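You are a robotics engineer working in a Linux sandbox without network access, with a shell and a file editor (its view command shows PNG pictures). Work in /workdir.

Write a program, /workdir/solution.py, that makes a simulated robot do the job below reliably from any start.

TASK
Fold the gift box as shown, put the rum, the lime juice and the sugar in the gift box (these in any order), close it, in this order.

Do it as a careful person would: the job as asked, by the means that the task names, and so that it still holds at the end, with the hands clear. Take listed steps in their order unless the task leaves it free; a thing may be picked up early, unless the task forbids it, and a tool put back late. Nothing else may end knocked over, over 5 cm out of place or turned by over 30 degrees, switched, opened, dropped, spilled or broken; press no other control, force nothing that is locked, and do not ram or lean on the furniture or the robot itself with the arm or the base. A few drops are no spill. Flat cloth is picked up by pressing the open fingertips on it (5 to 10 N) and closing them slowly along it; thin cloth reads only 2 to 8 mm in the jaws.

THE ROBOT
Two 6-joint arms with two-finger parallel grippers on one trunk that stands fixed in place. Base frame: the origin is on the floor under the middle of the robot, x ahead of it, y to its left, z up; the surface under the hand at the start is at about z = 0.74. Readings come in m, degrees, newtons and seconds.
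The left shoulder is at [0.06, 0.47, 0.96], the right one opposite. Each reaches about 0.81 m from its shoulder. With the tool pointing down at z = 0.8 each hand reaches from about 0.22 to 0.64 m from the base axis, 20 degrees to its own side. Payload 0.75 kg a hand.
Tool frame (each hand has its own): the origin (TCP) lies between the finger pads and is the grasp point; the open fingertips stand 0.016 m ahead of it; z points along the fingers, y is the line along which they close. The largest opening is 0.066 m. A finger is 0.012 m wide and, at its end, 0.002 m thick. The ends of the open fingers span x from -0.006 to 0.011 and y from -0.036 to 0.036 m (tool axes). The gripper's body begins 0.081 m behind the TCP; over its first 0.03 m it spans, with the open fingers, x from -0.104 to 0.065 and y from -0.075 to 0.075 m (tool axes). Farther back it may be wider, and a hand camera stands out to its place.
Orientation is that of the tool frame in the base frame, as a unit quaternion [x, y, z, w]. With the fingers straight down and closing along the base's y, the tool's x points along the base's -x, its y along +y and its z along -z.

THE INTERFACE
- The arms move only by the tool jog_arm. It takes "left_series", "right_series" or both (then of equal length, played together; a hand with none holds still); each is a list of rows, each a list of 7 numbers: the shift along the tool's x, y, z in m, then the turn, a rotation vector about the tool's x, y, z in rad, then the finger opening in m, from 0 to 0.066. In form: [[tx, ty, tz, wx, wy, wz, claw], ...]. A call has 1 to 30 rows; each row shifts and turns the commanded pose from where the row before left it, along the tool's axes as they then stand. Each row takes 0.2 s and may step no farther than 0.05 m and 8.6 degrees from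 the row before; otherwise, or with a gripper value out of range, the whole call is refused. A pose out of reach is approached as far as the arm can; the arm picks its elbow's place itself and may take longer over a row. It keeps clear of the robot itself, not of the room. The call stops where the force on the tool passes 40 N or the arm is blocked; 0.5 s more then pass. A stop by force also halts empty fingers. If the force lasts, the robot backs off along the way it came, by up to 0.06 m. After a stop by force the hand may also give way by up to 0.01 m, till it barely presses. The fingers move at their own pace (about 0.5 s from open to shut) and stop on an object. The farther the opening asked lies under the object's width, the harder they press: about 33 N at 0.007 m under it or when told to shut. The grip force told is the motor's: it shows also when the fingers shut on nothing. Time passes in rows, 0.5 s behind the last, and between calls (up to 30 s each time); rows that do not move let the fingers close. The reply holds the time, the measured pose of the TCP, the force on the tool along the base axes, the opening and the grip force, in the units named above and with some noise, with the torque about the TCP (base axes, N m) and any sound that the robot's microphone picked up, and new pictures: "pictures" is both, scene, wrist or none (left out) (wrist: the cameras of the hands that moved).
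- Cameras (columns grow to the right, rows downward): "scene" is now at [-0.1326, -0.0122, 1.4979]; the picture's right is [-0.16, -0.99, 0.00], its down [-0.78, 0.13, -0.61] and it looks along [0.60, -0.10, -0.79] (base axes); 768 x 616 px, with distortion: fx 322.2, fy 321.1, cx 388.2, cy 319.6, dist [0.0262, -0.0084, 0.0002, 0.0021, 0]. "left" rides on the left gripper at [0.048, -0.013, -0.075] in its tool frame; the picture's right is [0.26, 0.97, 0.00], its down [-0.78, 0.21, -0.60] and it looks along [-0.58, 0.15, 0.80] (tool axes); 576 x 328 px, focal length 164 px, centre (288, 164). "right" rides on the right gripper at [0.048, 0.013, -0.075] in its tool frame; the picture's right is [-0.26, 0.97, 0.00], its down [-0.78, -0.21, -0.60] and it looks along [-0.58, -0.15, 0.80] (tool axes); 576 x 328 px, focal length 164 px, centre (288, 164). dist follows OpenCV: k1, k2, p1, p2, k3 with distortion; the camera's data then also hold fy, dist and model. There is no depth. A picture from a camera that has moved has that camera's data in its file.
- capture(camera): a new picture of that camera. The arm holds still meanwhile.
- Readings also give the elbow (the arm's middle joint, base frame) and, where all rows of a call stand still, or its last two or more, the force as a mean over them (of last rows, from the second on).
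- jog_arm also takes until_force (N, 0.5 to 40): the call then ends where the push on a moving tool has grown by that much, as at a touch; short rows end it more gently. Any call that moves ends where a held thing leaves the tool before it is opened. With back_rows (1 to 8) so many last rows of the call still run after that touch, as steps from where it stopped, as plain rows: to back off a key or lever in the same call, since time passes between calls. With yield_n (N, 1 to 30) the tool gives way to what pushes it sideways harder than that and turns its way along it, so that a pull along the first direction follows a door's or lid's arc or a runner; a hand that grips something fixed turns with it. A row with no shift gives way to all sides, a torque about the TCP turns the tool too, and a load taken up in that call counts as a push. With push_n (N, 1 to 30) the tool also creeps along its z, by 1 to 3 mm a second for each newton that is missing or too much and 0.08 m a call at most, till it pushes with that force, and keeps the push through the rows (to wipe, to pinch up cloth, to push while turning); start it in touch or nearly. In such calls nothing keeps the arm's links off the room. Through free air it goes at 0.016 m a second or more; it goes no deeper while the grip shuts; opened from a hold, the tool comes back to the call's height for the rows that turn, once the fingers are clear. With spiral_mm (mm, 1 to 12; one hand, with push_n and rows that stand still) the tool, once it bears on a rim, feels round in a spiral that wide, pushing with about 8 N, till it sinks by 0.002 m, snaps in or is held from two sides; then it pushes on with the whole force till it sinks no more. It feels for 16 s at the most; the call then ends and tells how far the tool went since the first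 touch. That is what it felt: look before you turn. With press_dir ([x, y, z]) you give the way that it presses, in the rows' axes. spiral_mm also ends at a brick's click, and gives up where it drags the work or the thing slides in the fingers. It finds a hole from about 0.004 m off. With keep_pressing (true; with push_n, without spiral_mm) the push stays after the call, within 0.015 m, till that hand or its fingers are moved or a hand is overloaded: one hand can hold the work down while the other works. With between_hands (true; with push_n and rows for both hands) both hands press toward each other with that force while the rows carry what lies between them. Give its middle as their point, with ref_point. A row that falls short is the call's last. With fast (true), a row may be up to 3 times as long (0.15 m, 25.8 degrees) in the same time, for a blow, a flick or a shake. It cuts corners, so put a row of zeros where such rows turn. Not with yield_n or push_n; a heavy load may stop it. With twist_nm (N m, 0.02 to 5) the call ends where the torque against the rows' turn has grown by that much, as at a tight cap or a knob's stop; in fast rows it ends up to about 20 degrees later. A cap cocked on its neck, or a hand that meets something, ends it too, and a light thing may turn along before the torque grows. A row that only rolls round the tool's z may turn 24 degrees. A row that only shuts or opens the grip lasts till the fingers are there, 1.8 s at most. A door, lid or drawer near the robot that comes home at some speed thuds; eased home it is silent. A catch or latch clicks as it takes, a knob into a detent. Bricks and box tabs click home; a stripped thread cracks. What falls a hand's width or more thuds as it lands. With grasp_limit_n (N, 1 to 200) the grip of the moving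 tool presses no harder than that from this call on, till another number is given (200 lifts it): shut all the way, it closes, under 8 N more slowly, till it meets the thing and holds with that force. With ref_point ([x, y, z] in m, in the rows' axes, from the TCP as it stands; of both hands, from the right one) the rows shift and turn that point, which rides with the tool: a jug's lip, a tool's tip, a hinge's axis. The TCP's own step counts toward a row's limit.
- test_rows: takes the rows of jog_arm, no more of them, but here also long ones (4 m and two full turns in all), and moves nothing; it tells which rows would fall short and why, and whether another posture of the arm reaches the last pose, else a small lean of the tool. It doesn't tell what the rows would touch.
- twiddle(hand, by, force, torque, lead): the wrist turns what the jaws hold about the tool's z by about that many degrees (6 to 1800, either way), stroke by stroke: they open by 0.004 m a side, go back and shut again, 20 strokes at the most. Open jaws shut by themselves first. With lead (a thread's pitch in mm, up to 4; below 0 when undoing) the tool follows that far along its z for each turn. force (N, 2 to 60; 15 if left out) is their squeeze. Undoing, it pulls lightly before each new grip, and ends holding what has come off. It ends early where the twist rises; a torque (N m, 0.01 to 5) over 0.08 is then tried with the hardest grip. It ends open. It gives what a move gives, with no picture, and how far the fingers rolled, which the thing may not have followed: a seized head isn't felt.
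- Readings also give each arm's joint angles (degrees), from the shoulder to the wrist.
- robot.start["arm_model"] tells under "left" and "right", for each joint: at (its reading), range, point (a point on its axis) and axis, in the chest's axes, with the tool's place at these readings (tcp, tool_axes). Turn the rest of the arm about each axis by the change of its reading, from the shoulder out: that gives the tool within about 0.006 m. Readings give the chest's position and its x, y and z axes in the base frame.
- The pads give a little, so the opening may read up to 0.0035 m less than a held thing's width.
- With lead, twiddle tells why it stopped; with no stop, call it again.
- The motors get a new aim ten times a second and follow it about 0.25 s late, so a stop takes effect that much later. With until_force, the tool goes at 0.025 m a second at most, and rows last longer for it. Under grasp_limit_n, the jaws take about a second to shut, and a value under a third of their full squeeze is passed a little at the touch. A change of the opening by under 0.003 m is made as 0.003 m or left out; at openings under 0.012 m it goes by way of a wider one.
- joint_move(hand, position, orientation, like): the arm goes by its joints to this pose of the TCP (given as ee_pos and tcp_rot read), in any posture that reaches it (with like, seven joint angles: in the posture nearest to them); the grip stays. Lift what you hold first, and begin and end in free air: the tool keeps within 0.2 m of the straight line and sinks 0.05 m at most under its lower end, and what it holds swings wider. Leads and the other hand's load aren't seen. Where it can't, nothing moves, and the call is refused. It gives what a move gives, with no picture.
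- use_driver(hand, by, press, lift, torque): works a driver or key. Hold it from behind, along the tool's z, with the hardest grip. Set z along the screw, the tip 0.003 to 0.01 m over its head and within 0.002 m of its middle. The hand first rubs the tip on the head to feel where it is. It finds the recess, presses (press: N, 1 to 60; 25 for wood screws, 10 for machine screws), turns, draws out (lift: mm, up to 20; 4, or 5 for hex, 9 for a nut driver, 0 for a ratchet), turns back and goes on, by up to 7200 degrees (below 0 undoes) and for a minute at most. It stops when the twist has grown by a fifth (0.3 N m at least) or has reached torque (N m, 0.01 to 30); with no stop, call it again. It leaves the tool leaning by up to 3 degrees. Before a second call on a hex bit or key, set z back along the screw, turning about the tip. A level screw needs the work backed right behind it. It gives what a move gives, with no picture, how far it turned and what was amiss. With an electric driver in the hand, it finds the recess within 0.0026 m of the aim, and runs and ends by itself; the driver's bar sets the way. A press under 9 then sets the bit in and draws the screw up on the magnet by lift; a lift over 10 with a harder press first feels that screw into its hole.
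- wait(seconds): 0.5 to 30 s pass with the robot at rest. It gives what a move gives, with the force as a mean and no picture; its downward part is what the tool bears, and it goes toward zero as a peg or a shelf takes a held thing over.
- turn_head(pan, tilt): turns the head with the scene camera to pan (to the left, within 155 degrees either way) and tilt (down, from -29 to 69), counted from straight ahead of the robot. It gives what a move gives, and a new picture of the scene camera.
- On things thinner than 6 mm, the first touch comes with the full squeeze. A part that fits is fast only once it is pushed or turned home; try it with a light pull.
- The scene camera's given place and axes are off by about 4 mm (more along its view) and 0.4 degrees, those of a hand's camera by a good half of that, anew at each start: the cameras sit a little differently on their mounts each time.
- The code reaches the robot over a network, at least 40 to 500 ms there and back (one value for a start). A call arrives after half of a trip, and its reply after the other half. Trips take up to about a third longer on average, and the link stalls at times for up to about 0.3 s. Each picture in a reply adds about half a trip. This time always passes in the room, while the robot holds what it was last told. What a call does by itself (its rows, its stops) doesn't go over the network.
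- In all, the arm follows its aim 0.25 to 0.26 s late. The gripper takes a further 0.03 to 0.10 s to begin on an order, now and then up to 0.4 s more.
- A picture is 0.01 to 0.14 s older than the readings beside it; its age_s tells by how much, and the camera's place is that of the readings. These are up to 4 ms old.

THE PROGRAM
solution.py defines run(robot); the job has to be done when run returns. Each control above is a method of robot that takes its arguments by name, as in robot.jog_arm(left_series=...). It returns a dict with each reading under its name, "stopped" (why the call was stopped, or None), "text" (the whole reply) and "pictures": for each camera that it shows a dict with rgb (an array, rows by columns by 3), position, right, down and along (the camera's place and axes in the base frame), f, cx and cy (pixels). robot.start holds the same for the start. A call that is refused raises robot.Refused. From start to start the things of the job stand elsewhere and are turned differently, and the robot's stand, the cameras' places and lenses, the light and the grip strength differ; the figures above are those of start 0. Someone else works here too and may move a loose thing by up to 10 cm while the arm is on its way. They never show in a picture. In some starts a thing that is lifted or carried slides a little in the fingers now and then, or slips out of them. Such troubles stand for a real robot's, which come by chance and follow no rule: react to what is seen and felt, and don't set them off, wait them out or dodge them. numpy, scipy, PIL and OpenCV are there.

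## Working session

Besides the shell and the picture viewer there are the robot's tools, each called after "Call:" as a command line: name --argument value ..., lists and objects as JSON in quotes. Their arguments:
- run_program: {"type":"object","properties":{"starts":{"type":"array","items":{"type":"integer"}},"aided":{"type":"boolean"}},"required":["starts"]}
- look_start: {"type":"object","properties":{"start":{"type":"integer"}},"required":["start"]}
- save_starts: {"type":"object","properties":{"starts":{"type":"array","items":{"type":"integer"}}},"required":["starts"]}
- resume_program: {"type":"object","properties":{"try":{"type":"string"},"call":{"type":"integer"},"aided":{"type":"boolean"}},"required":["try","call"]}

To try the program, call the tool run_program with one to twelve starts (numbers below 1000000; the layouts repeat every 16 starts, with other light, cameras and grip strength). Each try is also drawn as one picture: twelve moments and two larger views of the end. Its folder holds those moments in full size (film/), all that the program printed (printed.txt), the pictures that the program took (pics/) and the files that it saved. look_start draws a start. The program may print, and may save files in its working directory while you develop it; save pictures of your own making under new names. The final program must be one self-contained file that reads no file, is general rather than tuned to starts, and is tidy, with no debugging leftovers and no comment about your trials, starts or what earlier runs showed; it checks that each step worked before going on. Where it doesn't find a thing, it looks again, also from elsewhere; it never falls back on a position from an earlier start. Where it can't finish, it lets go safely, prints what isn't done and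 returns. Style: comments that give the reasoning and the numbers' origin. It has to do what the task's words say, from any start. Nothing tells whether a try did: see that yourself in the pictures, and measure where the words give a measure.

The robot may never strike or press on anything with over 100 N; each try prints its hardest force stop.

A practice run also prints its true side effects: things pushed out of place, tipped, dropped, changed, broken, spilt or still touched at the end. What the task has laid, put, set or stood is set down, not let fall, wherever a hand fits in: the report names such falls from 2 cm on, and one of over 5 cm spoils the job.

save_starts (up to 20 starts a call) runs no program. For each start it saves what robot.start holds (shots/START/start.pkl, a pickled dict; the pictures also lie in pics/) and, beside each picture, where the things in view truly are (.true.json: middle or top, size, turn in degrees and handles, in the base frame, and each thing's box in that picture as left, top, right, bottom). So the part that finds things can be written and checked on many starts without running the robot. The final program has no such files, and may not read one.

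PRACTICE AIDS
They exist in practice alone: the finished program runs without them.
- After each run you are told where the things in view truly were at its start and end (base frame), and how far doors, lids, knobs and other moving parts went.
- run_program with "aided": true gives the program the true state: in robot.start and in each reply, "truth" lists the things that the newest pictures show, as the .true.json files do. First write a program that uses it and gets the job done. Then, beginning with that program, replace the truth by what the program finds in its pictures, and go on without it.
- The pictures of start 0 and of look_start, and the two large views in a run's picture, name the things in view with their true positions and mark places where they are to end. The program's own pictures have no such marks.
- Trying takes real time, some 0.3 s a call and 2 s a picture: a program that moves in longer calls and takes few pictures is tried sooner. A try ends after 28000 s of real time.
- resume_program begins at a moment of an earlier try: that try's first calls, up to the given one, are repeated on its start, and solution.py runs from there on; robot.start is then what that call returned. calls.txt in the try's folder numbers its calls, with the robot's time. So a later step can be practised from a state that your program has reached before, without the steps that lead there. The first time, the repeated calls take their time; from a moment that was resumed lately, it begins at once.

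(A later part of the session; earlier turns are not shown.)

```bash
cd /workdir; cat dev/vision.py dev/items.py
```

```text
BOARD = 0.003


def mirrored(outline):
    return outline + [(-u, v) for u, v in reversed(outline)]


def blank_panels():
    """name: (parent, point of the crease, axis about which it folds up, outline), in mm."""
    panels = {
        "floor": (None, (0, 0), (1, 0), mirrored([(91.5, -96.7), (91.5, 96.7)])),
        "front wall": ("floor", (0, 96.7), (1, 0), mirrored([(91.5, 96.7), (91.5, 149.6)])),
        "wall top": ("front wall", (0, 149.6), (1, 0), mirrored([(89.5, 149.6), (89.3, 156.4)])),
        "inner wall": ("wall top", (0, 156.4), (1, 0), mirrored([(89.3, 156.4), (87, 208.4)])),
        "back wall": ("floor", (0, -96.7), (-1, 0), mirrored([(91.5, -149.6), (91.5, -96.7)])),
        "lid": ("back wall", (0, -149.6), (-1, 0), mirrored([(87.2, -332.6), (87.2, -149.6)])),
        "flap": ("lid", (0, -332.6), (-1, 0), mirrored([(71.5, -376.6), (85.5, -332.6)])),
    }
    side = [(91.5, -93.1), (144.7, -93.1), (144.7, 93.1), (91.5, 93.1)]
    ear = [(93, 93.1), (143.5, 93.1), (143.5, 135), (135, 151.5), (93, 151.5)]
    wing = [(87.2, -330), (132.4, -312), (132.4, -207), (122, -186), (107, -167), (87.2, -154)]
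    tab = [(32, 208.4), (65, 208.4), (62, 211.5), (35, 211.5)]
    for name, s in (("far", 1), ("near", -1)):
        panels[name + " side"] = ("floor", (s * 91.5, 0), (0, -s), [(s * u, v) for u, v in side])
        panels[name + " front ear"] = (name + " side", (0, 93.1), (1, 0), [(s * u, v) for u, v in ear])
        panels[name + " back ear"] = (name + " side", (0, -93.1), (-1, 0), [(s * u, -v) for u, v in ear])
        panels[name + " tab"] = ("inner wall", (0, 208.4), (1, 0), [(s * u, v) for u, v in tab])
        panels[name + " wing"] = ("lid", (s * 87.2, 0), (0, -s), [(s * u, v) for u, v in wing])
    return panels


class Panel:
    """A convex piece of board, in the coordinates of the flat blank."""

    def __init__(self, parent, crease, axis, outline):
        self.parent = parent
        self.crease = np.array([crease[0] / 1000, crease[1] / 1000, BOARD / 2])
        self.axis = np.array([*axis, 0.0])
        corners = np.c_[np.array(outline) / 1000, np.zeros(len(outline))]
        self.corners = np.vstack([corners, corners + [0, 0, BOARD]])
        normals, offsets, rim = [[0, 0, 1], [0, 0, -1]], [BOARD, 0], []
        for a, b in zip(corners, np.roll(corners, -1, 0)):
            out = unit(np.cross(b - a, [0, 0, 1]))
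            out *= np.sign(out @ (a - corners.mean(0)))
            normals.append(out)
            offsets.append(out @ a)
            n = max(1, round(np.linalg.norm(b - a) / 0.005))
            for s in (np.arange(n) + 0.5) / n:
                rim += [[a + s * (b - a) + [0, 0, z], unit(b - a), out, [0, 0, up]] for z, up in ((0, -1), (BOARD, 1))]
        self.normals, self.offsets = np.array(normals, float), np.array(offsets)
        self.rim = np.array(rim, float)

    def hit(self, origin, rays):
        """Distance along each ray to the panel; inf where it misses."""
        rate = rays @ self.normals.T
        at = (self.offsets - self.normals @ origin) / np.where(np.abs(rate) < 1e-9, 1e-9, rate)
        enter, leave = np.where(rate < 0, at, 0).max(1), np.where(rate >= 0, at, np.inf).min(1)
        return np.where(enter < leave, enter, np.inf)


PANELS = {name: Panel(*spec) for name, spec in blank_panels().items()}


def folded(pose, angles):
    """Pose of each panel, for the floor's pose and the creases' angles (degrees)."""
    poses = {"floor": pose}
    for name, panel in PANELS.items():
        if panel.parent:
            rot = turn(panel.axis * np.radians(angles.get(name, 0.0)))
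            poses[name] = poses[panel.parent] @ frame(rot, panel.crease - rot @ panel.crease)
    return poses


FINGER = np.array([(x, y, z) for xs, ys, z in (((-6, 11), (0, 2), 0), ((-14, 20), (0, 32), -52), ((-22, 22), (-4, 30), -97))
                   for x in xs for y in ys]) / 1000


class View:
    """A picture with its camera."""

    def __init__(self, picture, arm=None):
        u, _, vt = np.linalg.svd(np.array([picture["right"], picture["down"], picture["along"]], float).T)
        self.pose = frame(u @ vt, picture["position"])
        self.focal = np.array([picture["f"], picture.get("fy") or picture["f"]], float)
        self.centre = np.array([picture["cx"], picture["cy"]], float) - 0.5
        self.dist = np.array(picture["dist"] if picture.get("dist") is not None else np.zeros(5), float)
        self.rgb = cv2.GaussianBlur(np.asarray(picture["rgb"], np.float32), (0, 0), 0.7)
        self.size = np.array(self.rgb.shape[1::-1])
        self.clear = np.ones(self.rgb.shape[:2], np.uint8)
        for side in (1, -1) if arm else ():
            corners = apply(inverse(self.pose) @ arm.reading, (FINGER + [0, arm.width / 2, 0]) * [1, side, 1])
            corners = corners[:, :2] / corners[:, 2:].clip(0.003) * self.focal + self.centre
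            cv2.fillConvexPoly(self.clear, cv2.convexHull(corners.astype(np.int32)), 0)

    def pixels(self, points):
        """Pixels of points given in the camera's axes."""
        x, y = points[..., 0] / points[..., 2], points[..., 1] / points[..., 2]
        k1, k2, p1, p2, k3 = self.dist
        r2 = np.minimum(x * x + y * y, 3.0)
        grow = 1 + r2 * (k1 + r2 * (k2 + r2 * k3))
        bent = [x * grow + 2 * p1 * x * y + p2 * (r2 + 2 * x * x), y * grow + p1 * (r2 + 2 * y * y) + 2 * p2 * x * y]
        return np.stack(bent, -1) * self.focal + self.centre

    def rays(self, pixels):
        rays = np.c_[(pixels - self.centre) / self.focal, np.ones(len(pixels))]
        for _ in range(5 if self.dist.any() else 0):
            rays[:, :2] += (pixels - self.pixels(rays)) / self.focal
        return rays

    def colours(self, pixels):
        grid = pixels.reshape(len(pixels), -1, 2).astype(np.float32)
        return cv2.remap(self.rgb, grid[..., 0], grid[..., 1], cv2.INTER_LINEAR).reshape(*pixels.shape[:-1], 3)

    def inside(self, pixels, margin=1):
        """Whether these pixels are in the picture and not hidden by the hand's own fingers."""
        cells = np.clip(np.nan_to_num(pixels), 0, self.size - 1).astype(int)
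        return ((pixels >= margin) & (pixels <= self.size - 1 - margin)).all(-1) & (self.clear[cells[..., 1], cells[..., 0]] > 0)


def depth(poses, rays):
    """Distance to the board along rays from the origin, for panel poses in the camera's axes."""
    return np.min([PANELS[n].hit(inverse(m)[:3, 3], rays @ m[:3, :3]) for n, m in poses.items()], 0)


def silhouette(view, poses):
    """Points of the board's outline against its background: panel names, flat places, pixels, outward normals."""
    names, places, pixels, normals = [], [], [], []
    for name, m in poses.items():
        rim = PANELS[name].rim
        point, along, out, up = apply(m, rim[:, 0]), *(rim[:, i] @ m[:3, :3].T for i in (1, 2, 3))
        # An edge is a contour where just one of its two faces looks at the camera.
        keep = ((point * out).sum(1) * (point * up).sum(1) < 0) & (point[:, 2] > 0.03)
        point, away = point[keep], np.cross(point, along)[keep]
        away *= np.sign((away * (out + up)[keep]).sum(1))[:, None]
        names += [name] * len(point)
        places.append(rim[keep, 0])
        pixels.append(view.pixels(point))
        normals.append(away[:, :2] / np.linalg.norm(away[:, :2], axis=1, keepdims=True))
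    names, places, pixels, normals = np.array(names), np.vstack(places), np.vstack(pixels), np.vstack(normals)
    keep = view.inside(pixels, 4)
    for off in (1.0, 4.0):
        keep[keep] = np.isinf(depth(poses, view.rays(pixels[keep] + off * normals[keep])))
    return names[keep], places[keep], pixels[keep], normals[keep]


def find_edges(view, pixels, normals, reach):
    """How far out along each normal the board gives way to its background; nan where it doesn't."""
    offs = np.arange(-reach - 6, reach + 7.0)
    path = pixels[:, None] + offs[None, :, None] * normals[:, None]
    rgb, seen = view.colours(path), view.inside(path)
    at = lambda values, shift: values[:, 6 + shift:len(offs) - 6 + shift]
    before, after = (at(rgb, -4) + at(rgb, -3)) / 2, (at(rgb, 3) + at(rgb, 4)) / 2
    seen = at(seen, -4) & at(seen, 4) & (after.sum(2) > 0.4 * before.sum(2))
    step = np.roll(rgb, 1, 1) - np.roll(rgb, -1, 1)
    brown = seen & (tint_of(before) > 0.06) & (tint_of(before) - tint_of(after) > 0.025) & ((before - after) @ [1, 0, -1] > 12)
    rows, found = np.arange(len(pixels)), np.full(len(pixels), np.nan)
    tests = [(brown, step @ [1, 0, -1], 3)]
    if reach <= 6:
        # Board in bright light is bleached, and the floor is as brown as the board: there any sharp step counts.
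        board = seen & ((tint_of(before) > 0.06) | (before.max(2) > 245)) & (np.linalg.norm(before - after, axis=2) > 12)
        tests.insert(0, (board, np.linalg.norm(step, axis=2), 8))
    for good, slope, least in tests:
        best = (good * at(slope, 0) / (1 + (offs[6:-6] / reach) ** 2)).argmax(1)
        around = slope[rows[:, None], best[:, None] + np.arange(4, 9)].clip(0) ** 2
        place = offs[best + 6] + around @ np.arange(-2, 3) / (around.sum(1) + 1e-6)
        found = np.where(good[rows, best] & (slope[rows, best + 6] > least), place, found)
    return found


def agreement(view, poses):
    """How many points of the outline lie on an edge in the picture, of how many that no dark arm hides."""
    _, _, pixels, normals = silhouette(view, poses)
    if len(pixels) < 8:
        return 0, 0
    offs = find_edges(view, pixels, normals, 3)
    light = np.minimum(*(view.colours(pixels + k * normals).sum(1) for k in (-3, 3)))
    return int((np.abs(offs) < 1.2).sum()), int((np.isfinite(offs) | (light > 0.45 * np.percentile(light, 90))).sum())


def fit(view, model, x, reaches):
    """Fits model(x) -> panel poses in the camera's axes to the outline seen; x is counted in standard deviations.

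    Returns x, its covariance and the agreement reached."""
    for reach in reaches:
        names, places, pixels, normals = silhouette(view, model(x))
        if len(names) < 8:
            return x, np.eye(len(x)), 0, 0
        offs = find_edges(view, pixels, normals, reach)
        ok = np.isfinite(offs)
        names, places, normals, goal = names[ok], places[ok], normals[ok], (pixels + offs[:, None] * normals)[ok]
        groups = {n: names == n for n in set(names)}

        def misses(x):
            poses, points = model(x), np.zeros((len(places), 3))
            for n, rows in groups.items():
                points[rows] = apply(poses[n], places[rows])
            return ((view.pixels(points) - goal) * normals).sum(1)

        miss = misses(x)
        jac = np.stack([(misses(x + d) - miss) / 1e-3 for d in np.eye(len(x)) * 1e-3], 1)
        step = np.zeros(len(x))
        for scale in np.array([1, 0.5, 0.3, 0.2, 0.2]) * max(reach, 4):
            weight = 0.3 / (1 + ((miss + jac @ step) / scale) ** 2) ** 2 / max(1.0, scale / 2) ** 2
            info = jac.T @ (jac * weight[:, None]) + np.eye(len(x))
            step = -np.linalg.solve(info, jac.T @ (weight * miss) + x)
        x = x + step
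    return x, np.linalg.inv(info), *agreement(view, model(x))


def nudged(pose, x):
    """The pose shifted by x[:3] and turned about its own origin by x[3:6], in outer axes."""
    return frame(turn(x[3:6]) @ pose[:3, :3], pose[:3, 3] + x[:3])


JOINTS = {"left": slice(0, 6), "right": slice(12, 18)}
MOUNT = {"left": slice(6, 12), "right": slice(18, 24), "scene": slice(24, 30)}
BOX = slice(30, 34)


class Tracker:
    """Kalman filter over the joints' zero errors, the cameras' mounts and the box's place (x, y, z, yaw)."""

    def __init__(self, body):
        self.body = body
        hand = [np.radians(2.0)] * 6 + [0.002] * 3 + [np.radians(0.25)] * 3
        self.cov = np.diag(np.array(hand * 2 + [0.004] * 3 + [np.radians(0.4)] * 3 + [0.01, 0.01, 0.001, 0.05]) ** 2)
        self.state = np.zeros(34)
        self.state[BOX] = [0.4, 0, TABLE, 0]
        self.angles, self.unsure = dict.fromkeys(PANELS, 0.0), {}

    @staticmethod
    def box_at(state):
        return frame(turn([0, 0, state[BOX][3]]), state[BOX][:3])

    @property
    def box(self):
        return self.box_at(self.state)

    def place(self, pose):
        self.state[BOX] = [*pose[:2, 3], self.state[BOX][2], np.arctan2(pose[1, 0], pose[0, 0])]

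    def loosen(self, shift=0.004, yaw=0.02):
        self.cov[BOX, BOX] += np.diag([shift, shift, 0, yaw]) ** 2

    def camera(self, name, view, state):
        if name == "scene":
            return view.pose @ nudged(np.eye(4), state[MOUNT[name]])
        arm = self.body.arms[name]
        return arm.forward(arm.q + state[JOINTS[name]])[0] @ nudged(inverse(arm.reading) @ view.pose, state[MOUNT[name]])

    def capture(self, name):
        return View(self.body.robot.capture(camera=name)["pictures"][name], self.body.arms.get(name))

    def expect(self, spread, angles):
        """Takes these creases to stand at these angles, give or take spread (degrees)."""
        self.angles.update(angles)
        self.unsure.update(dict.fromkeys(angles, spread))

    def look(self, name, view=None, tries=1, options=({},)):
        """Updates the estimate from a picture; tells whether the box was seen where it was thought to be.

        options are other states of the creases that may hold; the one that explains the outline best is kept."""
        view = view or self.capture(name)
        unsure = {k: spread for k, spread in self.unsure.items() if spread} | {k: 8.0 for option in options for k in option}
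        root, n, spread = np.linalg.cholesky(self.cov), len(self.state), np.array(list(unsure.values()))
        # Play in the joints makes each picture's camera pose a little its own.
        play = np.array([0.0007] * 3 + [0.003] * 3) * (0.2 if name == "scene" else 1)

        def angles(x, option):
            known = self.angles | option
            return known | {k: known[k] + d for k, d in zip(unsure, x[n + 6:] * spread)}

        def model(x, option):
            state = self.state + root @ x[:n]
            camera = nudged(self.camera(name, view, state), x[n:n + 6] * play)
            return folded(inverse(camera) @ self.box_at(state), angles(x, option))

        # An outline can't tell of board that lies outside it, so the scene camera also counts the area explained.
        eye = self.camera(name, view, self.state)
        brown = board_map(view, eye) if name == "scene" and len(options) > 1 else None

        def merit(x, _, agree, total, option):
            poses = {panel: eye @ m for panel, m in model(x, option).items()}
            area = 0 if brown is None else (brown * covered(poses, eye, GRID[0, 0], brown.shape)).sum()
            return agree - 0.5 * (total - agree) - 0.5 * x @ x + 0.1 * area

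        fits = []
        for i in range(tries + 1):
            guess = np.r_[np.random.default_rng(i).normal(size=n) * (i > 1), np.zeros(6 + len(unsure))]
            reaches = [10, 6, 3, 3] if i == 0 else [30, 30, 20, 12, 6, 3, 3]
            fits += [(*fit(view, lambda x: model(x, option), guess, reaches), option) for option in options]
            x, cov, agree, total, option = max(fits, key=lambda f: merit(*f))
            if agree > 0.75 * total:
                break
        good = agree >= 30 and agree > 0.42 * total
        note(self, (name, agree, total, round(float(np.linalg.norm(x)), 1), good), (view, model(x, option)))
        if good:
            self.angles = angles(x, option)
            self.unsure |= dict(zip(unsure, np.maximum(spread * np.sqrt(np.diag(cov))[n + 6:], 2.0)))
            self.state, self.cov = self.state + root @ x[:n], root @ cov[:n, :n] @ root.T
            for hand, arm in self.body.arms.items():
                arm.error = self.state[JOINTS[hand]].copy()
        return good

    def search(self, yaws, options=({},)):
        """Finds the box anywhere on the table in a scene picture, trying these turns (degrees)."""
        view = self.capture("scene")
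        camera = self.camera("scene", view, self.state)
        brown, best, half = board_map(view, camera), (-np.inf,), 110
        for yaw, option in product(yaws, options):
            pose = frame(turn([0, 0, np.radians(yaw)]), self.box[:3, 3])
            mask = covered(folded(pose, self.angles | option), camera, pose[:2, 3] - half * CELL, (2 * half + 1,) * 2)
            score = cv2.filter2D(brown, -1, 2.0 * mask - cv2.dilate(mask, np.ones((13, 13))), borderType=cv2.BORDER_CONSTANT)
            cell = np.unravel_index(score.argmax(), score.shape)
            if score[cell] > best[0]:
                best = score[cell], frame(pose[:3, :3], [*GRID[cell], TABLE])
        self.place(best[1])
        self.loosen(0.01, 0.05)
        return self.look("scene", view, 4, options)


CELL = 0.004
GRID = np.stack(np.meshgrid(np.arange(0.1, 0.86, CELL), np.arange(-0.68, 0.68, CELL), indexing="ij"), -1)
OPEN_TABLE = (np.abs(GRID[..., 0] - 0.43) < 0.12) & (np.abs(np.abs(GRID[..., 1]) - 0.45) < 0.15)


def plan_view(view, camera, height):
    """The picture as seen from straight above, for what lies at this height."""
    return view.colours(view.pixels(apply(inverse(camera), np.dstack([GRID, np.full(GRID.shape[:2], height)]))))


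def tint_of(rgb):
    return (rgb[..., 0] - rgb[..., 2]) / (rgb.sum(-1) + 1)


def board_map(view, camera):
    """Plan view of the table: 1 where it shows board, -1 where it doesn't, 0 where a dark arm or a green thing hides it."""
    rgb = plan_view(view, camera, TABLE)
    tint = tint_of(rgb) - np.median(tint_of(rgb[OPEN_TABLE]))
    brown = np.clip((tint - 0.04) / 0.025, -1, 1) * (rgb.sum(2) > 0.6 * np.median(rgb[OPEN_TABLE].sum(1)))
    return np.where((brown > 0) & (rgb[..., 1] > rgb[..., 0]), 0, brown).astype(np.float32)


def covered(poses, camera, corner, shape):
    """The cells of a plan view, counted from its corner, that these panels hide from the camera."""
    mask = np.zeros(shape, np.uint8)
    for name, m in poses.items():
        rays = apply(m, PANELS[name].corners) - camera[:3, 3]
        shade = camera[:2, 3] + rays[:, :2] * (TABLE - camera[2, 3]) / rays[:, 2:] - corner
        cv2.fillConvexPoly(mask, cv2.convexHull(np.round(shade[:, ::-1] / CELL).astype(np.int32)), 1)
    return mask


def table_edge(view, camera):
    """x from which on the table is seen to be there."""
    rgb = plan_view(view, camera, TABLE)
    usual = np.median(rgb[OPEN_TABLE], 0)
    light = rgb.sum(2) / usual.sum()
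    bare = (np.abs(tint_of(rgb) - tint_of(usual)) < 0.035) & (light > 0.7) & (light < 1.4)
    share = bare[:, OPEN_TABLE.any(0)].mean(1)
    return GRID[np.flatnonzero((share < 0.35) & (GRID[:, 0, 0] < 0.34))[-1] + 1, 0, 0]


def strip(half, v0, v1):
    return mirrored([(half, v0), (half, v1)])


class Item:
    """A thing that lies flat. Its axes: x across, y along it toward the cap; all sizes in mm.

    parts are convex outlines, marks are (outline, value) on the top; feature maps colours to about 1 on the thing."""

    def __init__(self, name, size, parts, marks, feature, scores, place):
        self.name, self.parts, self.marks, self.feature = name, parts, marks, feature
        self.width, self.length, self.height = size
        self.least, self.sure = scores
        self.place = frame(turn([0, 0, np.radians(place[2])]), [place[0] / 1000, place[1] / 1000, BOARD])
        self.corners = np.array([(x / 1000, y / 1000, 0) for outline in parts for x, y in outline])

    def templates(self, yaw, slant, cell):
        """(Expected feature, where it counts) for the outline and for the marks, in the plane of the top, where
        the foot shows shifted by slant (m)."""
        half = int((self.length / 2 + 35) / 1000 / cell)

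        def drawn(outlines, shifts):
            image = np.zeros((8 * half + 4,) * 2, np.float32)
            for outline in outlines:
                points = np.array(outline) / 1000 @ turn([0, 0, yaw])[:2, :2].T
                corners = np.vstack([points + s for s in shifts])[:, ::-1] / cell * 4 + 4 * half + 1.5
                cv2.fillConvexPoly(image, cv2.convexHull(np.round(corners).astype(np.int32)), 1)
            return cv2.GaussianBlur(cv2.resize(image, (2 * half + 1,) * 2, interpolation=cv2.INTER_AREA), (0, 0), 0.0013 / cell)

        disc = lambda r: cv2.getStructuringElement(cv2.MORPH_ELLIPSE, (2 * round(r / cell) + 1,) * 2)
        whole, marks = drawn(self.parts, [0, slant]), drawn(self.marks, [0])
        pairs = [(whole, cv2.dilate(whole, disc(0.012)) * (1 - cv2.dilate(marks, disc(0.002))))]
        return pairs + [(1 - marks, cv2.erode(drawn(self.parts[:1], [0]), disc(0.002)))] * bool(self.marks)

    def match(self, view, camera, middle, reach, cell, yaws, floor):
        """Correlates the plan view round a place with the thing's looks: the best score and turn for each cell, and the cells."""
        top = floor + self.height / 1000
        steps = [np.arange(-round(r / cell), round(r / cell) + 1) * cell for r in np.add(reach, self.length / 2000 + 0.035)]
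        grid = np.stack(np.meshgrid(*steps, indexing="ij"), -1) + middle
        points = apply(inverse(camera), np.dstack([grid, np.full(grid.shape[:2], top)]))
        pixels = view.pixels(points)
        seen = view.inside(pixels) & (points[..., 2] > 0.02)
        rgb = view.colours(pixels)
        usual = np.median(rgb[seen], 0) if seen.any() else np.ones(3)
        # The robot's parts are dark and wider than a label's stripe.
        dark = (rgb.max(2) < 0.45 * usual.max()) & (np.ptp(rgb, axis=2) < 25)
        seen &= cv2.morphologyEx(dark.astype(np.uint8), cv2.MORPH_OPEN, np.ones((round(0.012 / cell),) * 2)) == 0
        image, seen = (self.feature(rgb + 4, usual + 4) * seen).astype(np.float32), seen.astype(np.float32)
        slant = (camera[:2, 3] - middle) * (top - floor) / (camera[2, 3] - floor)
        total = lambda a, kernel: cv2.matchTemplate(a, kernel.astype(np.float32), cv2.TM_CCORR)

        def likeness(looks, counts):
            n = total(seen, counts) + 1
            mean, expected = total(image, counts) / n, total(seen, counts * looks) / n
            spread = (total(image ** 2, counts) / n - mean ** 2).clip(0) + 0.1 ** 2
            spread *= (total(seen, counts * looks ** 2) / n - expected ** 2).clip(0.03)
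            return (total(image, counts * looks) / n - mean * expected) / np.sqrt(spread) * np.minimum(1, 1.3 * n / counts.sum())

        scores = np.array([[likeness(*pair) for pair in self.templates(yaw, slant, cell)] for yaw in yaws]).clip(0)
        scores = scores.prod(1) ** (1 / scores.shape[1])
        half = (len(grid) - scores.shape[1]) // 2
        return scores, grid[half:-half, half:-half]

    def refine(self, view, camera, pose):
        """Best score and pose near this one, or near this one turned end for end."""
        best, floor = [], pose[2, 3]
        for start in yaw_of(pose) + np.array([0, np.pi]):
            place, yaw = pose[:2, 3], start
            for reach, cell, step in ((0.016, 0.002, 5.0), (0.004, 0.001, 1.5)):
                yaws = yaw + np.radians(step) * np.arange(-3, 4)
                scores, grid = self.match(view, camera, place, (reach, reach), cell, yaws, floor)
                k, i, j = np.unravel_index(scores.argmax(), scores.shape)
                place, yaw = grid[i, j], yaws[k]
            best.append((float(scores.max()), frame(turn([0, 0, yaw]), [*place, floor])))
        return max(best, key=lambda found: found[0])

    def find(self, view, camera, middle, reach, floor=TABLE):
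        """Best score and pose within reach (x, y) of a place."""
        yaws = np.radians(np.arange(0, 360, 15))
        scores, grid = self.match(view, camera, np.array(middle), reach, CELL, yaws, floor)
        peaks, found = scores.max(0), []
        for _ in range(3):
            cell = np.unravel_index(peaks.argmax(), peaks.shape)
            found.append(self.refine(view, camera, frame(turn([0, 0, yaws[scores[(..., *cell)].argmax()]]), [*grid[cell], floor])))
            peaks[np.linalg.norm(grid - grid[cell], axis=2) < 0.04] = -1
            if found[-1][0] > 0.8:
                break
        return max(found, key=lambda found: found[0])


def yaw_of(pose):
    return np.arctan2(pose[1, 0], pose[0, 0])


def whiteness(rgb, usual):
    return np.clip(np.log(rgb.min(-1) / usual.min()) / 0.4, -2, 2)


def greenness(rgb, usual):
    green = lambda c: (2 * c[..., 1] - c[..., 0] - c[..., 2]) / c.sum(-1)
    return np.clip((green(rgb) - green(usual) - 0.05) / 0.2, 0, 1)


def blueness(rgb, usual):
    return np.clip((tint_of(usual) - tint_of(rgb) - 0.06) / 0.15, 0, 1)


RUM = Item("rum", (52, 125, 22), [mirrored([(26, -62.5), (26, 25), (10, 43)]), strip(9, 43, 62.5)],
           [strip(20, 11.5, 17.5), strip(20, -56.5, -50.5)], whiteness, (0.48, 0.56), (43, 14, 180))
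LIME = Item("lime juice", (44, 105, 20), [mirrored([(22, -52.5), (22, 17), (9, 33)]), strip(9, 33, 52.5)],
            [strip(16, -43, 1)], greenness, (0.41, 0.5), (-46, 22, 168))
SUGAR = Item("sugar", (50, 70, 22), [strip(25, -35, 35)], [], blueness, (0.45, 0.66), (-9, -54, 180))
ITEMS = (SUGAR, LIME, RUM)
```

```bash
cd /workdir; sed -n 1,480p dev/job.py
```

```text
U, V, UP = np.eye(3)
OWN = {"left": 1, "right": -1}
SIDE = {1: "far", -1: "near"}


def spin(axis, degrees):
    return turn(np.asarray(axis, float) * np.radians(degrees))


def spot(x, y, yaw=0.0):
    return frame(spin(UP, yaw), [x, y, TABLE])


def lifted(pose, height):
    return frame(pos=height / 1000 * UP) @ pose


def tool(lean_u, lean_v, az):
    """Orientation with the wrist leaning by these degrees toward +u and +v; the fingers close toward azimuth az."""
    z = -unit([np.tan(np.radians(lean_u)), np.tan(np.radians(lean_v)), 1])
    y = np.array([np.cos(np.radians(az)), np.sin(np.radians(az)), 0])
    y = unit(y - z * (y @ z))
    return np.c_[np.cross(y, z), y, z]


def astride(out, side, roll, lean):
    """Orientation that closes across a crease: finger `side` is the outer one, the wrist is rolled outward by
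    `roll` and leans along the crease (toward UP x out) by `lean` degrees."""
    y = side * out
    return spin(np.cross(UP, out), roll) @ spin(out, -lean) @ np.c_[np.cross(y, -UP), y, -UP]


def heel(rot):
    """From the middle of a fingertip to its lower corner (mm)."""
    return rot[:, 0] * np.clip(2.5 - 100 * rot[2, 0], -6, 11)


def radial(out, degrees, r, off=0.0):
    """The point r along a panel that is folded up by this angle, and off its middle plane on the outer side."""
    c, s = np.cos(np.radians(degrees)), np.sin(np.radians(degrees))
    return out * (r * c + off * s) + UP * (r * s - off * c)


def need(condition, otherwise):
    if not condition:
        raise Stop(otherwise)


class Bench:
    """What all steps share: places in the box's axes, looking, parking, and moving the box."""

    def __init__(self, robot):
        self.robot, self.body = robot, Body(robot)
        self.arms, self.eye = self.body.arms, Tracker(self.body)
        self.edge, self.attempt, self.states = 0.25, 0, [{}]

    def at(self, place, rot):
        """Pose for a place (mm) and an orientation in the box's axes."""
        return self.eye.box @ frame(rot, np.array(place, float) / 1000)

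    def on(self, panel, place, rot, angles):
        """Pose that rides on a panel, given in the flat blank's coordinates (mm), for these changed angles."""
        return folded(self.eye.box, self.eye.angles | angles)[panel] @ frame(rot, np.array(place, float) / 1000)

    def where(self, hand):
        return apply(inverse(self.eye.box), self.arms[hand].pose[:3, 3]) * 1000

    def force(self, force):
        return self.eye.box[:3, :3] @ np.asarray(force, float)

    def holds(self, hand, least, most):
        return least < self.arms[hand].width * 1000 < most

    def rise(self, hand, height):
        pose = self.arms[hand].aim
        if pose[2, 3] < TABLE + height / 1000 - 0.002:
            self.body.move(hand, [frame(pose[:3, :3], [*pose[:2, 3], TABLE + height / 1000])], 0.015)

    def over(self, hand, pose, opening, height=85):
        """Brings the hand over a pose, above the walls."""
        self.rise(hand, height)
        self.body.swing(hand, frame(pose[:3, :3], [*pose[:2, 3], TABLE + height / 1000]), opening / 1000)

    def park(self, hand, x=0.33, y=0.42):
        pose = frame(tool(0, 0, 90), [x, OWN[hand] * y, TABLE + 0.22])
        if gap(self.arms[hand].aim, pose)[0] > 0.03:
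            self.rise(hand, 110)
            self.body.swing(hand, pose)
            self.body.anchor(hand)

    def release(self, hand, by=12):
        self.body.grip(hand, min(OPEN, self.arms[hand].width + by / 1000), grasp_limit_n=200)

    def withdraw(self):
        """Lets go and takes both hands away, each first backward along its fingers; the one that holds the box goes last."""
        self.body.carrying = None
        for hand in sorted(HANDS, key=lambda hand: hand != self.body.last):
            arm = self.arms[hand]
            for move in (lambda: self.release(hand, 45) if arm.width > 0.001 else None,
                         lambda: self.body.move(hand, [arm.aim @ frame(pos=-0.04 * UP)], 0.01), lambda: self.park(hand)):
                try:
                    move()
                except (Stop, self.robot.Refused) as stop:
                    print("on the way back:", stop)

    def settle(self, hand, pose, within=0.0012):
        """Corrects for where the joints' friction left the hand."""
        arm = self.arms[hand]
        self.body.move(hand, [pose], 0.008)
        for _ in range(2):
            miss = pose[:3, 3] - arm.pose[:3, 3]
            if np.linalg.norm(miss[:2]) < within:
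                break
            self.body.move(hand, [frame(pos=miss * [0.8, 0.8, 0]) @ arm.aim] * 2)

    def look(self, camera, options=({},)):
        self.eye.loosen()
        seen = self.eye.look(camera, None, 3, options) or self.eye.look("scene", None, 3, options)
        need(seen, "the box isn't seen where it was")

    def locate(self):
        """Finds the box anew, from other places of the hands and the head if need be."""
        yaws = np.degrees(yaw_of(self.eye.box)) + np.arange(-48, 49, 4)
        for x, y, pan in ((0.33, 0.42, 0), (0.25, 0.6, 12), (0.45, 0.62, -12)):
            for hand in HANDS:
                self.park(hand, x, y)
            self.robot.turn_head(pan=pan, tilt=55)
            if self.eye.search(yaws, self.states):
                return
        raise Stop("the box isn't found")

    def calibrate(self):
        """Shows the blank to each hand's camera in six postures, which tells the joints' zero errors."""
        if self.attempt:
            self.eye = Tracker(self.body)
            self.locate()
        before = self.eye.box
        for hand, s in OWN.items():
            seen = 0
            for i, (x, y, z, lean_u, lean_v, az) in enumerate(2 * (
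                    (300, 130, 150, 15, 0, 50), (340, 220, 120, 0, 0, 0), (350, 100, 110, 0, 30, 0),
                    (400, 130, 110, -25, 10, 80), (430, 180, 100, 0, 10, 20), (330, 40, 100, -10, 35, -20))):
                if i >= 6 and seen >= 5:
                    break
                self.body.swing(hand, frame(tool(lean_u, s * lean_v, 90 + s * (az - 90)), [x / 1000, s * y / 1000, TABLE + z / 1000]), OPEN)
                seen += self.eye.look(hand, tries=6)
            self.park(hand)
            need(seen >= 4, f"the {hand} camera doesn't show the blank")
        view = self.eye.capture("scene")
        need(self.eye.look("scene", view) and gap(before, self.eye.box)[0] < 0.025, "the blank was moved meanwhile")
        self.edge = table_edge(view, self.eye.camera("scene", view, self.eye.state))

    def hold(self, hand, u, v, lean_u=-10, lean_v=30, force=10):
        """Pins the board down with the shut fingers."""
        rot = tool(lean_u, OWN[hand] * lean_v, 90)
        pose = self.at(np.array([u, v, 3.0]) - heel(rot), rot)
        self.over(hand, pose, 0)
        self.body.move(hand, [lifted(pose, 10)], 0.012)
        self.body.move(hand, [pose], 0.003, push=-3 * UP)
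        self.body.press(hand, -force * UP)

    def slide(self, goal, force=6):
        """Drags the blank to the goal pose with a fingertip of each hand."""
        for within in (8, 8, 10, 12, 15, 20):
            for hand in HANDS:
                self.park(hand)
            self.eye.loosen(0.01, 0.05)
            self.look("scene")
            shift, angle = gap(self.eye.box, goal)
            if shift < within / 1000 and angle < 0.4 * within:
                return
            flat = self.eye.angles["front wall"] < 20
            for hand, v, lean in (("left", 130, 15) if flat else ("left", 10, 0), ("right", -200, 15)):
                x = apply(self.eye.box, v / 1000 * V)[0]
                self.hold(hand, np.clip((0.38 - x) * 1000, -60, 60), v, lean_u=0, lean_v=lean, force=force)
            start, tips = self.eye.box, {hand: arm.aim for hand, arm in self.arms.items()}
            n = int(np.clip(max(shift / 0.006, angle / 1.5), 4, 30))
            shifts = [blend(start, goal, s) @ inverse(start) for s in np.linspace(0, 1, n + 1)[1:]]
            drag = lambda tip: 0.4 * unit((shifts[-1] @ tip - tip)[:3, 3]) - UP
            self.body.together(**{hand: ([m @ tip for m in shifts], [force * drag(tip)] * n) for hand, tip in tips.items()})
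            self.eye.place(goal)
        raise Stop("the blank doesn't slide to its place")

    def take_front(self):
        """The left hand grips the double front wall."""
        pose = lambda: self.at([0, 93.3, 14], astride(V, 1, 0, 0))
        if not (self.holds("left", 6, 11) and gap(self.arms["left"].pose, pose())[0] < 0.015):
            self.over("left", pose(), 40)
            self.look("left")
            self.body.move("left", [pose()], 0.01)
            self.body.grip("left", 0, 5, grasp_limit_n=200)
            need(self.holds("left", 6, 11), "the fingers missed the front wall")

    def carry(self, goal):
        """Drags the box by its front wall, and keeps hold of it."""
        self.take_front()
        grip = inverse(self.eye.box) @ self.arms["left"].aim
        goal = frame(goal[:3, :3], [*goal[:2, 3], self.eye.box[2, 3]])
        self.body.move("left", [blend(self.eye.box, goal, s) @ grip for s in np.linspace(0, 1, 4 + int(gap(self.eye.box, goal)[1] / 3))[1:]], 0.01)
        self.eye.place(self.arms["left"].pose @ inverse(grip))

    def work_place(self, x=0.362, inside=0.09, y=0.07):
        """Where the box lies for the work: at x, but with its middle this far inside the table's edge."""
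        return spot(max(x, self.edge + inside), y)

    def first_place(self):
        """The near side is folded farther out, where its ear lies on the table and the hand clears the robot's plate."""
        return self.work_place(0.403 + 0.006 * min(self.attempt, 2), 0.135, 0.075) @ frame(spin(UP, -1))


class Tray(Bench):
    """Folds the sides, the ears and the front wall."""

    def pinch(self, su, hover, squeeze, inward, down=11, upto=42):
        """Lifts a flat side: one finger presses the floor by the crease, the other takes the side's edge and rolls up."""
        hand, arm, body = "left", self.arms["left"], self.body
        out, side, edge, opening = su * U, 1, np.array([su * 144.7, 74, 0]), 61
        rot = lambda tilt: spin(np.cross(UP, out), tilt) @ astride(out, side, 0, 0)
        # Places are those of the outer fingertip.
        pose = lambda place, tilt: self.at(place - side * opening / 2 * rot(tilt)[:, 1], rot(tilt))
        tip = lambda finger: apply(inverse(self.eye.box) @ arm.pose, finger * side * arm.width / 2 * V) * 1000
        self.over(hand, pose(edge, 0), opening, 75)
        body.move(hand, [pose(edge + 12 * out + 35 * UP, 0)], 0.012, grasp_limit_n=200)
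        self.look(hand)
        opening = arm.width * 1000

        def touch(place, tilt, force):
            body.move(hand, [pose(place, tilt)], 0.003, push=-3 * UP)
            body.press(hand, -force * UP, 3)

        self.settle(hand, pose(edge + 1 * out + 10 * UP, 0))
        touch(edge + 1 * out + 2 * UP, 0, 6)
        board = tip(-1)[2]
        log('      inner', tip(-1), tip(1))
        body.move(hand, [pose(edge + 7 * out + 8 * UP, 6)], 0.004)
        touch(edge + 7 * out - UP, 6, 6)
        table = tip(1)[2]
        log('      outer', tip(-1), tip(1))
        body.move(hand, [pose(edge - 2 * out + table * UP, 6)], 0.002, push=self.force(-2 * UP - 4 * out))
        log('      slid', tip(-1), tip(1))
        level, trim = np.degrees(np.arcsin((board - table - hover) / opening)), 0.0
        for _ in range(4):
            body.move(hand, [pose(tip(1) * [1, 1, 0] + (table + hover) * UP, level + trim)] * 2, push=self.force(-down * UP - 2 * out))
            miss = level - np.degrees(np.arcsin((tip(-1) - tip(1))[2] / opening))
            log('      set', tip(-1), tip(1), level, '%.2f' % miss, arm.force)
            if abs(miss) < 0.25:
                break
            trim += miss
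        body.press(hand, self.force(-down * UP - inward * out), 1)
        body.grip(hand, 0, 6, grasp_limit_n=squeeze)
        log('      shut', tip(-1), tip(1), arm.width * 1000)
        if self.holds(hand, 48, 65):
            pivot, opening, angles = tip(-1), arm.width * 1000, np.linspace(0, upto, 15)[1:]
            body.trace(hand, [pose(pivot + 2 * np.sin(np.radians(t)) * UP + radial(out, t - level, opening), level + trim - t) for t in angles],
                       [self.force(-down * (1 - t / 150) * UP - inward * (1 - t / 80) * out) for t in angles])
        log('      rolled', tip(-1), tip(1), arm.force, arm.width * 1000)
        held = self.holds(hand, 42, 65)
        body.move(hand, [lifted(arm.aim, 6)] * 2, opening=min(OPEN, arm.width + 0.006), grasp_limit_n=200)
        body.grip(hand, OPEN, 1)
        body.move(hand, [self.at([*self.where(hand)[:2], 70], rot(-0.6 * upto))], 0.012)
        return held

    def sweep(self, hand, crease, width, start, upto, roll, lean, dwell=1.0):
        """Folds a panel along the box's side, whose edge stands off the table, with the inner face of the outer finger."""
        body, su = self.body, int(np.sign(crease[0]))
        out, side, crease = su * U, -su * OWN[hand], np.array([*crease, 1.5])

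        def pose(angle, start, shift=np.zeros(3)):
            rho = np.interp(angle, [50, 130], [roll, 0])
            rot = astride(out, side, rho, lean)
            depth = np.clip((radial(out, start, width, 1.5)[2] - 2) / np.cos(np.radians(roll)), 6, 15)
            tip = radial(out, angle, width, 1.5) - np.interp(angle, [min(start, 65), 70], [depth, 11]) * radial(out, max(angle, 90 - rho), 1)
            return self.at(crease + tip + shift - heel(rot) - 33 * side * rot[:, 1], rot)

        def push(angle):
            return self.force(radial(out, angle + 90, 1.2 + angle / 40) - out * np.interp(angle, [35, 70], [3, 0]))

        self.over(hand, pose(25, 25, 10 * out), 66, 90)
        body.move(hand, [pose(25, 25, 10 * out + 60 * UP)], 0.012, grasp_limit_n=200)
        self.look(hand)
        body.move(hand, [pose(start, start, 10 * out + 25 * UP), pose(start, start, 10 * out), pose(start, start, 2 * out)], 0.006)
        body.move(hand, [pose(start, start)] * 3, push=push(start))
        angles = np.arange(start, upto + 1, 3)[1:]
        body.trace(hand, [pose(a, start) for a in angles], [push(a) for a in angles])
        # The board resists more toward the end, and the soft arm lags by that: push on till the finger is there.
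        lag = lambda: 1000 * (self.arms[hand].pose - pose(angles[-1], start))[2, 3]
        first = lag()
        for more in (1.6, 2.2, 2.8):
            snap('      swept')
            log('        lag', lag(), self.where(hand), self.arms[hand].force)
            if lag() < 3.5 or self.arms[hand].force[2] > 24:
                break
            body.move(hand, [pose(angles[-1], start)] * 2, push=more * push(angles[-1]))
        self.robot.wait(seconds=dwell)
        body.move(hand, [pose(a, start) for a in np.arange(upto, min(70, upto - 30), -9)])
        self.rise(hand, 90)
        return first

    def fold_side(self, su):
        wall, *ears = (SIDE[su] + part for part in (" side", " front ear", " back ear"))
        standing = {wall: 92} | dict.fromkeys(ears, -40)
        self.states = [standing, *({wall: angle} | dict.fromkeys(ears, 0) for angle in (10, 55))]
        self.slide(self.first_place() if su < 0 else self.work_place(inside=0.055, y=0.085))
        self.hold("right", -su * 10, -85, -su * 8, force=15)
        for recipe in [None] * bool(self.attempt) + [(0.2, 9, 5), (0.0, 11, 6), (0.5, 8, 7), (0.2, 12, 5), (0.0, 9, 8)]:
            if recipe:
                held = self.pinch(su, *recipe)
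                self.eye.expect(6, {wall: 20 if held else 4})
                if not held:
                    continue
            if self.sweep("left", (su * 91.5, 50), 53.2, 17, 168, *((10, 20) if su > 0 else (8, 0))) > -1.5:
                self.eye.expect(5, standing)
                return
        raise Stop("the side doesn't come up")

    def tuck_ear(self, su, sv):
        """Takes an ear of a standing side by its faces and swings it inward."""
        body, wall = self.body, SIDE[su] + " side"
        ear, hand = SIDE[su] + (" front ear" if sv > 0 else " back ear"), "left" if sv > 0 else "right"
        lean = (-5, -6) if su > 0 > sv else (0, 0)

        def pose(stand, angle):
            panel = folded(np.eye(4), {wall: stand, ear: angle})[ear]
            place = apply(panel, np.array([su * 131.5, sv * 129.1, 1.5]) / 1000) * 1000
            return self.at(place, tool(*lean, np.degrees(np.arctan2(*(-su * sv * panel[1::-1, 2])))))

        self.over(hand, pose(self.eye.angles[wall], self.eye.angles[ear]), 55)
        self.look(hand, [{ear: a} for a in (-30, 0, 30, 75)] if self.attempt and self.eye.angles[ear] > 0 else [{}])
        stand, start = self.eye.angles[wall], self.eye.angles[ear]
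        body.move(hand, [lifted(pose(stand, start), 25), pose(stand, start)], 0.01, opening=0.045)
        body.grip(hand, 0, 6, grasp_limit_n=6)
        need(self.holds(hand, 1, 8), "the fingers missed the ear")
        self.eye.expect(4, {ear: 75})
        lean_out = lambda a: np.interp(a, [50, 110], [min(stand, 80), min(stand, 86)])
        body.move(hand, [pose(lean_out(a), a) for a in np.arange(start, 148, 5)])
        need(self.holds(hand, 1, 8), "the ear slipped from the fingers")
        body.move(hand, [pose(min(stand, 88), a) for a in np.arange(145, 79, -5)])
        self.release(hand, 22)
        self.rise(hand, 85)

    def pinch_ear(self, su):
        """Squeezes a tucked front ear toward its side, so that it comes to rest behind the front wall's crease."""
        body, rot = self.body, astride(su * U, -su, 0, 0)
        # The outer finger stands this far outside the side's middle, and the fingers' rear edge is at v.
        pose = lambda outside, v, opening: self.at([su * (91.5 + outside - opening / 2), v + 11, 37], rot)
        way = (9, 122, 50), (9, 75, 50), (3, 58, 30), (1.5, 55, 15)
        self.over("left", pose(*way[0]), 50, 75)
        self.look("left")
        body.move("left", [pose(*way[0])], 0.01, grasp_limit_n=200)
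        for place in (*way[1:], way[2], way[1], (9, 100, 50)):
            body.move("left", [pose(*place)] * 2, 0.004, opening=place[2] / 1000, gradually=True)
        self.rise("left", 85)
        self.eye.expect(3, {SIDE[su] + " front ear": 88})

    def tuck_ears(self, sv):
        """One hand pins the far end of the blank while the other tucks both ears of its own end."""
        self.slide(self.work_place(0.37, 0.07, 0.078))
        self.hold("right" if sv > 0 else "left", 0, -sv * 125)
        for su in (1, -1):
            if (su, sv) not in self.done:
                self.tuck_ear(su, sv)
                self.done.add((su, sv))
        for su in (-1, 1) if sv > 0 else ():
            self.pinch_ear(su)

    def front_pose(self, v, z, roll, opening=0.0, lean=0.0):
        """The inner fingertip of the left hand is at (v, z)."""
        rot = astride(V, 1, roll, -lean)
        return self.at(np.array([12, v, z]) + rot[:, 1] * opening / 2, rot)

    def take_near_side(self):
        rot = astride(-U, -1, 0, 22)
        pose = lambda stand, back=0: self.at(np.array([-91.5, -15, 1.5]) + radial(-U, stand, 37.2) - back * rot[:, 2], rot)
        self.over("right", pose(self.eye.angles["near side"], 45), 50)
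        self.look("right")
        stand = self.eye.angles["near side"]
        self.body.move("right", [pose(stand, 30), pose(stand)], 0.01, opening=0.035)
        self.body.grip("right", 0, 6, grasp_limit_n=200)
        need(self.holds("right", 1, 6), "the fingers missed the near side")
        self.body.move("right", [pose(90)] * 2)
        return pose(90)

    def lift_front(self):
        """Raises the straight front wall by its end; gives the way on for the left hand."""
        body, pose = self.body, self.front_pose
        tip = lambda a: np.array([0, 96.7, 1.5]) + radial(V, a, 111, 4) - np.interp(a, [10, 60, 90], [8, 13, 20]) * radial(V, max(a, 72), 1)
        held = self.take_near_side()
        self.over("left", pose(228, 35, 35), 0, 125)
        body.move("left", [pose(228, 35, 35)], 0.012)
        self.look("left")
        start = self.eye.angles["front wall"]
        if start < 20:
            # Lifted by its side, the blank lets a fingertip under the wall's end.
            body.move("left", [pose(222, 4, 42)], 0.008)
            body.move("right", [lifted(held, 30)], 0.006)
            snap("      tipped", "left"); snap("      tipped"); log('        ', self.where("left"), self.where("right"))
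            body.move("left", [pose(212, 3, 42), pose(200, 5, 42)], 0.003, push=self.force(-2.5 * V))
            snap("      under", "left"); snap("      under"); log('        ', self.where("left"), self.where("right"))
            body.move("right", [held], 0.005)
        body.press("right", -8 * UP)
        angles = np.arange(max(10, start - 25), 91, 2.5)
        body.trace("left", [pose(*tip(a)[1:], np.interp(a, [10, 50, 90], [42, 35, 22])) for a in angles],
                   [self.force(-np.interp(a, [20, 50], [4, 1.5]) * V) for a in angles])
        snap("      lifted")
        return (84, 92, 22, 0), (70, 86, 22, 22), (61, 74, 22, 54), (57, 60, 22, 52)

    def catch_front(self):
        """Comes down astride a front wall that has sprung half open; gives the way on for the left hand."""
        self.take_near_side()
        self.body.press("right", -8 * UP)
        self.over("left", self.front_pose(90, 100, 35, 66), 66, 100)
        self.look("left")
        return (90, 78, 35, 66), (80, 72, 35, 60), (62, 60, 25, 52)

    def fold_front(self):
        body, pose, creases = self.body, self.front_pose, ("front wall", "wall top", "inner wall")
        self.states = [dict(zip(creases, angles)) for angles in ((5, 5, 0), (50, 0, 0), (50, 35, 3), (50, 55, 38), (52, 34, 72), (90, 76, 103))]
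        self.slide(self.work_place())
        if self.eye.angles["front wall"] < 75:
            body.clicks = 0
        way = self.lift_front() if self.eye.angles["inner wall"] < 35 else self.catch_front()
        self.eye.expect(6, dict(zip(creases, (52, 34, 72))))
        for place in (*way, (58, 47, 18, 46), (62, 35, 10, 38, 7), (68, 24, 4, 32, 14), (74, 18, 0, 28, 20)):
            body.move("left", [pose(*place)], 0.004, opening=place[3] / 1000, gradually=True, grasp_limit_n=200)
            snap('      way %s'%(place,)); log('        ', self.where("left"), self.arms["left"].force)
        # The tabs scrape over the floor and jam there, unless the inner finger lifts the wall a little as it pushes.
        for _ in range(3):
            body.grip("left", 0, 4, grasp_limit_n=200)
            snap('      shut', "left")
            body.move("left", [pose(86, self.where("left")[2] + 5, 8, 12, 20)] * 4)
            snap('      lifted', "left")
            if self.holds("left", 6, 10):
                break
            body.grip("left", 0.027)
            body.move("left", [pose(78, 10, 0, 27, 20)], 0.004)
        need(self.holds("left", 6, 10), "the inner wall isn't between the fingers")
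        body.move("left", [pose(88.5, self.where("left")[2] - 3, -2, 9, 20)] * 4)
        snap('      low', "left")
        self.release("right", 25)
        self.eye.expect(0, dict(zip(creases, (90, 82, 99))) | {f"{s} {p}": 90 for s in SIDE.values() for p in ("side", "front ear")})
        if body.clicks < 2:
            self.press_ridge()
        self.park("right")
        self.release("left", 25)
        self.rise("left", 85)

    def press_ridge(self):
        """While the left hand holds the tabs over their slots, a right fingertip presses them home."""
        body, rot = self.body, tool(-6, -24, 0)
        ridge = lambda: self.at(np.array([-68, 93.5, 57]) - 2.5 * rot[:, 0], rot)
        on_ridge = lambda: self.where("right")[2] > 46
        for _ in range(3):
            self.over("right", ridge(), 0, 95)
            self.eye.loosen(0.006, 0.03)
            self.look("right")
            self.settle("right", lifted(ridge(), 8))
            body.grip("left", 0, 2, grasp_limit_n=8)
            body.move("right", [ridge()], 0.003, push=-4 * UP)
            for force in (9, 12, 14):
                if body.clicks < 2 and on_ridge():
                    body.press("right", -force * UP)
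                    snap('      press %d' % force, "left"); log('        ', self.where("right"), self.arms["right"].force, self.arms["left"].width * 1000)
            if body.clicks >= 2 or on_ridge():
                break
        body.move("right", [lifted(ridge(), 15), frame(pos=self.force([0, -0.06, 0.05])) @ ridge()], 0.008)
        need(body.clicks >= (2 if self.attempt < 2 else 1), "the tabs didn't click home")

    def flatten_ear(self, su):
        """Pushes a back ear on till it lies against its side."""
        body, hand, rot = self.body, "right", astride(-V, -1, 30, 0)

        def pose(angle):
            along = np.array([-su * np.sin(np.radians(angle)), -np.cos(np.radians(angle)), 0])
            centre = np.array([su * 91.5, -93.1, 53]) + 42 * along - 10 * su * np.cross(along, UP)
            return self.at(centre + 15 * rot[:, 2] - 2.5 * rot[:, 0], rot)

        self.carry(self.work_place())
        self.over(hand, pose(50), 0)
```

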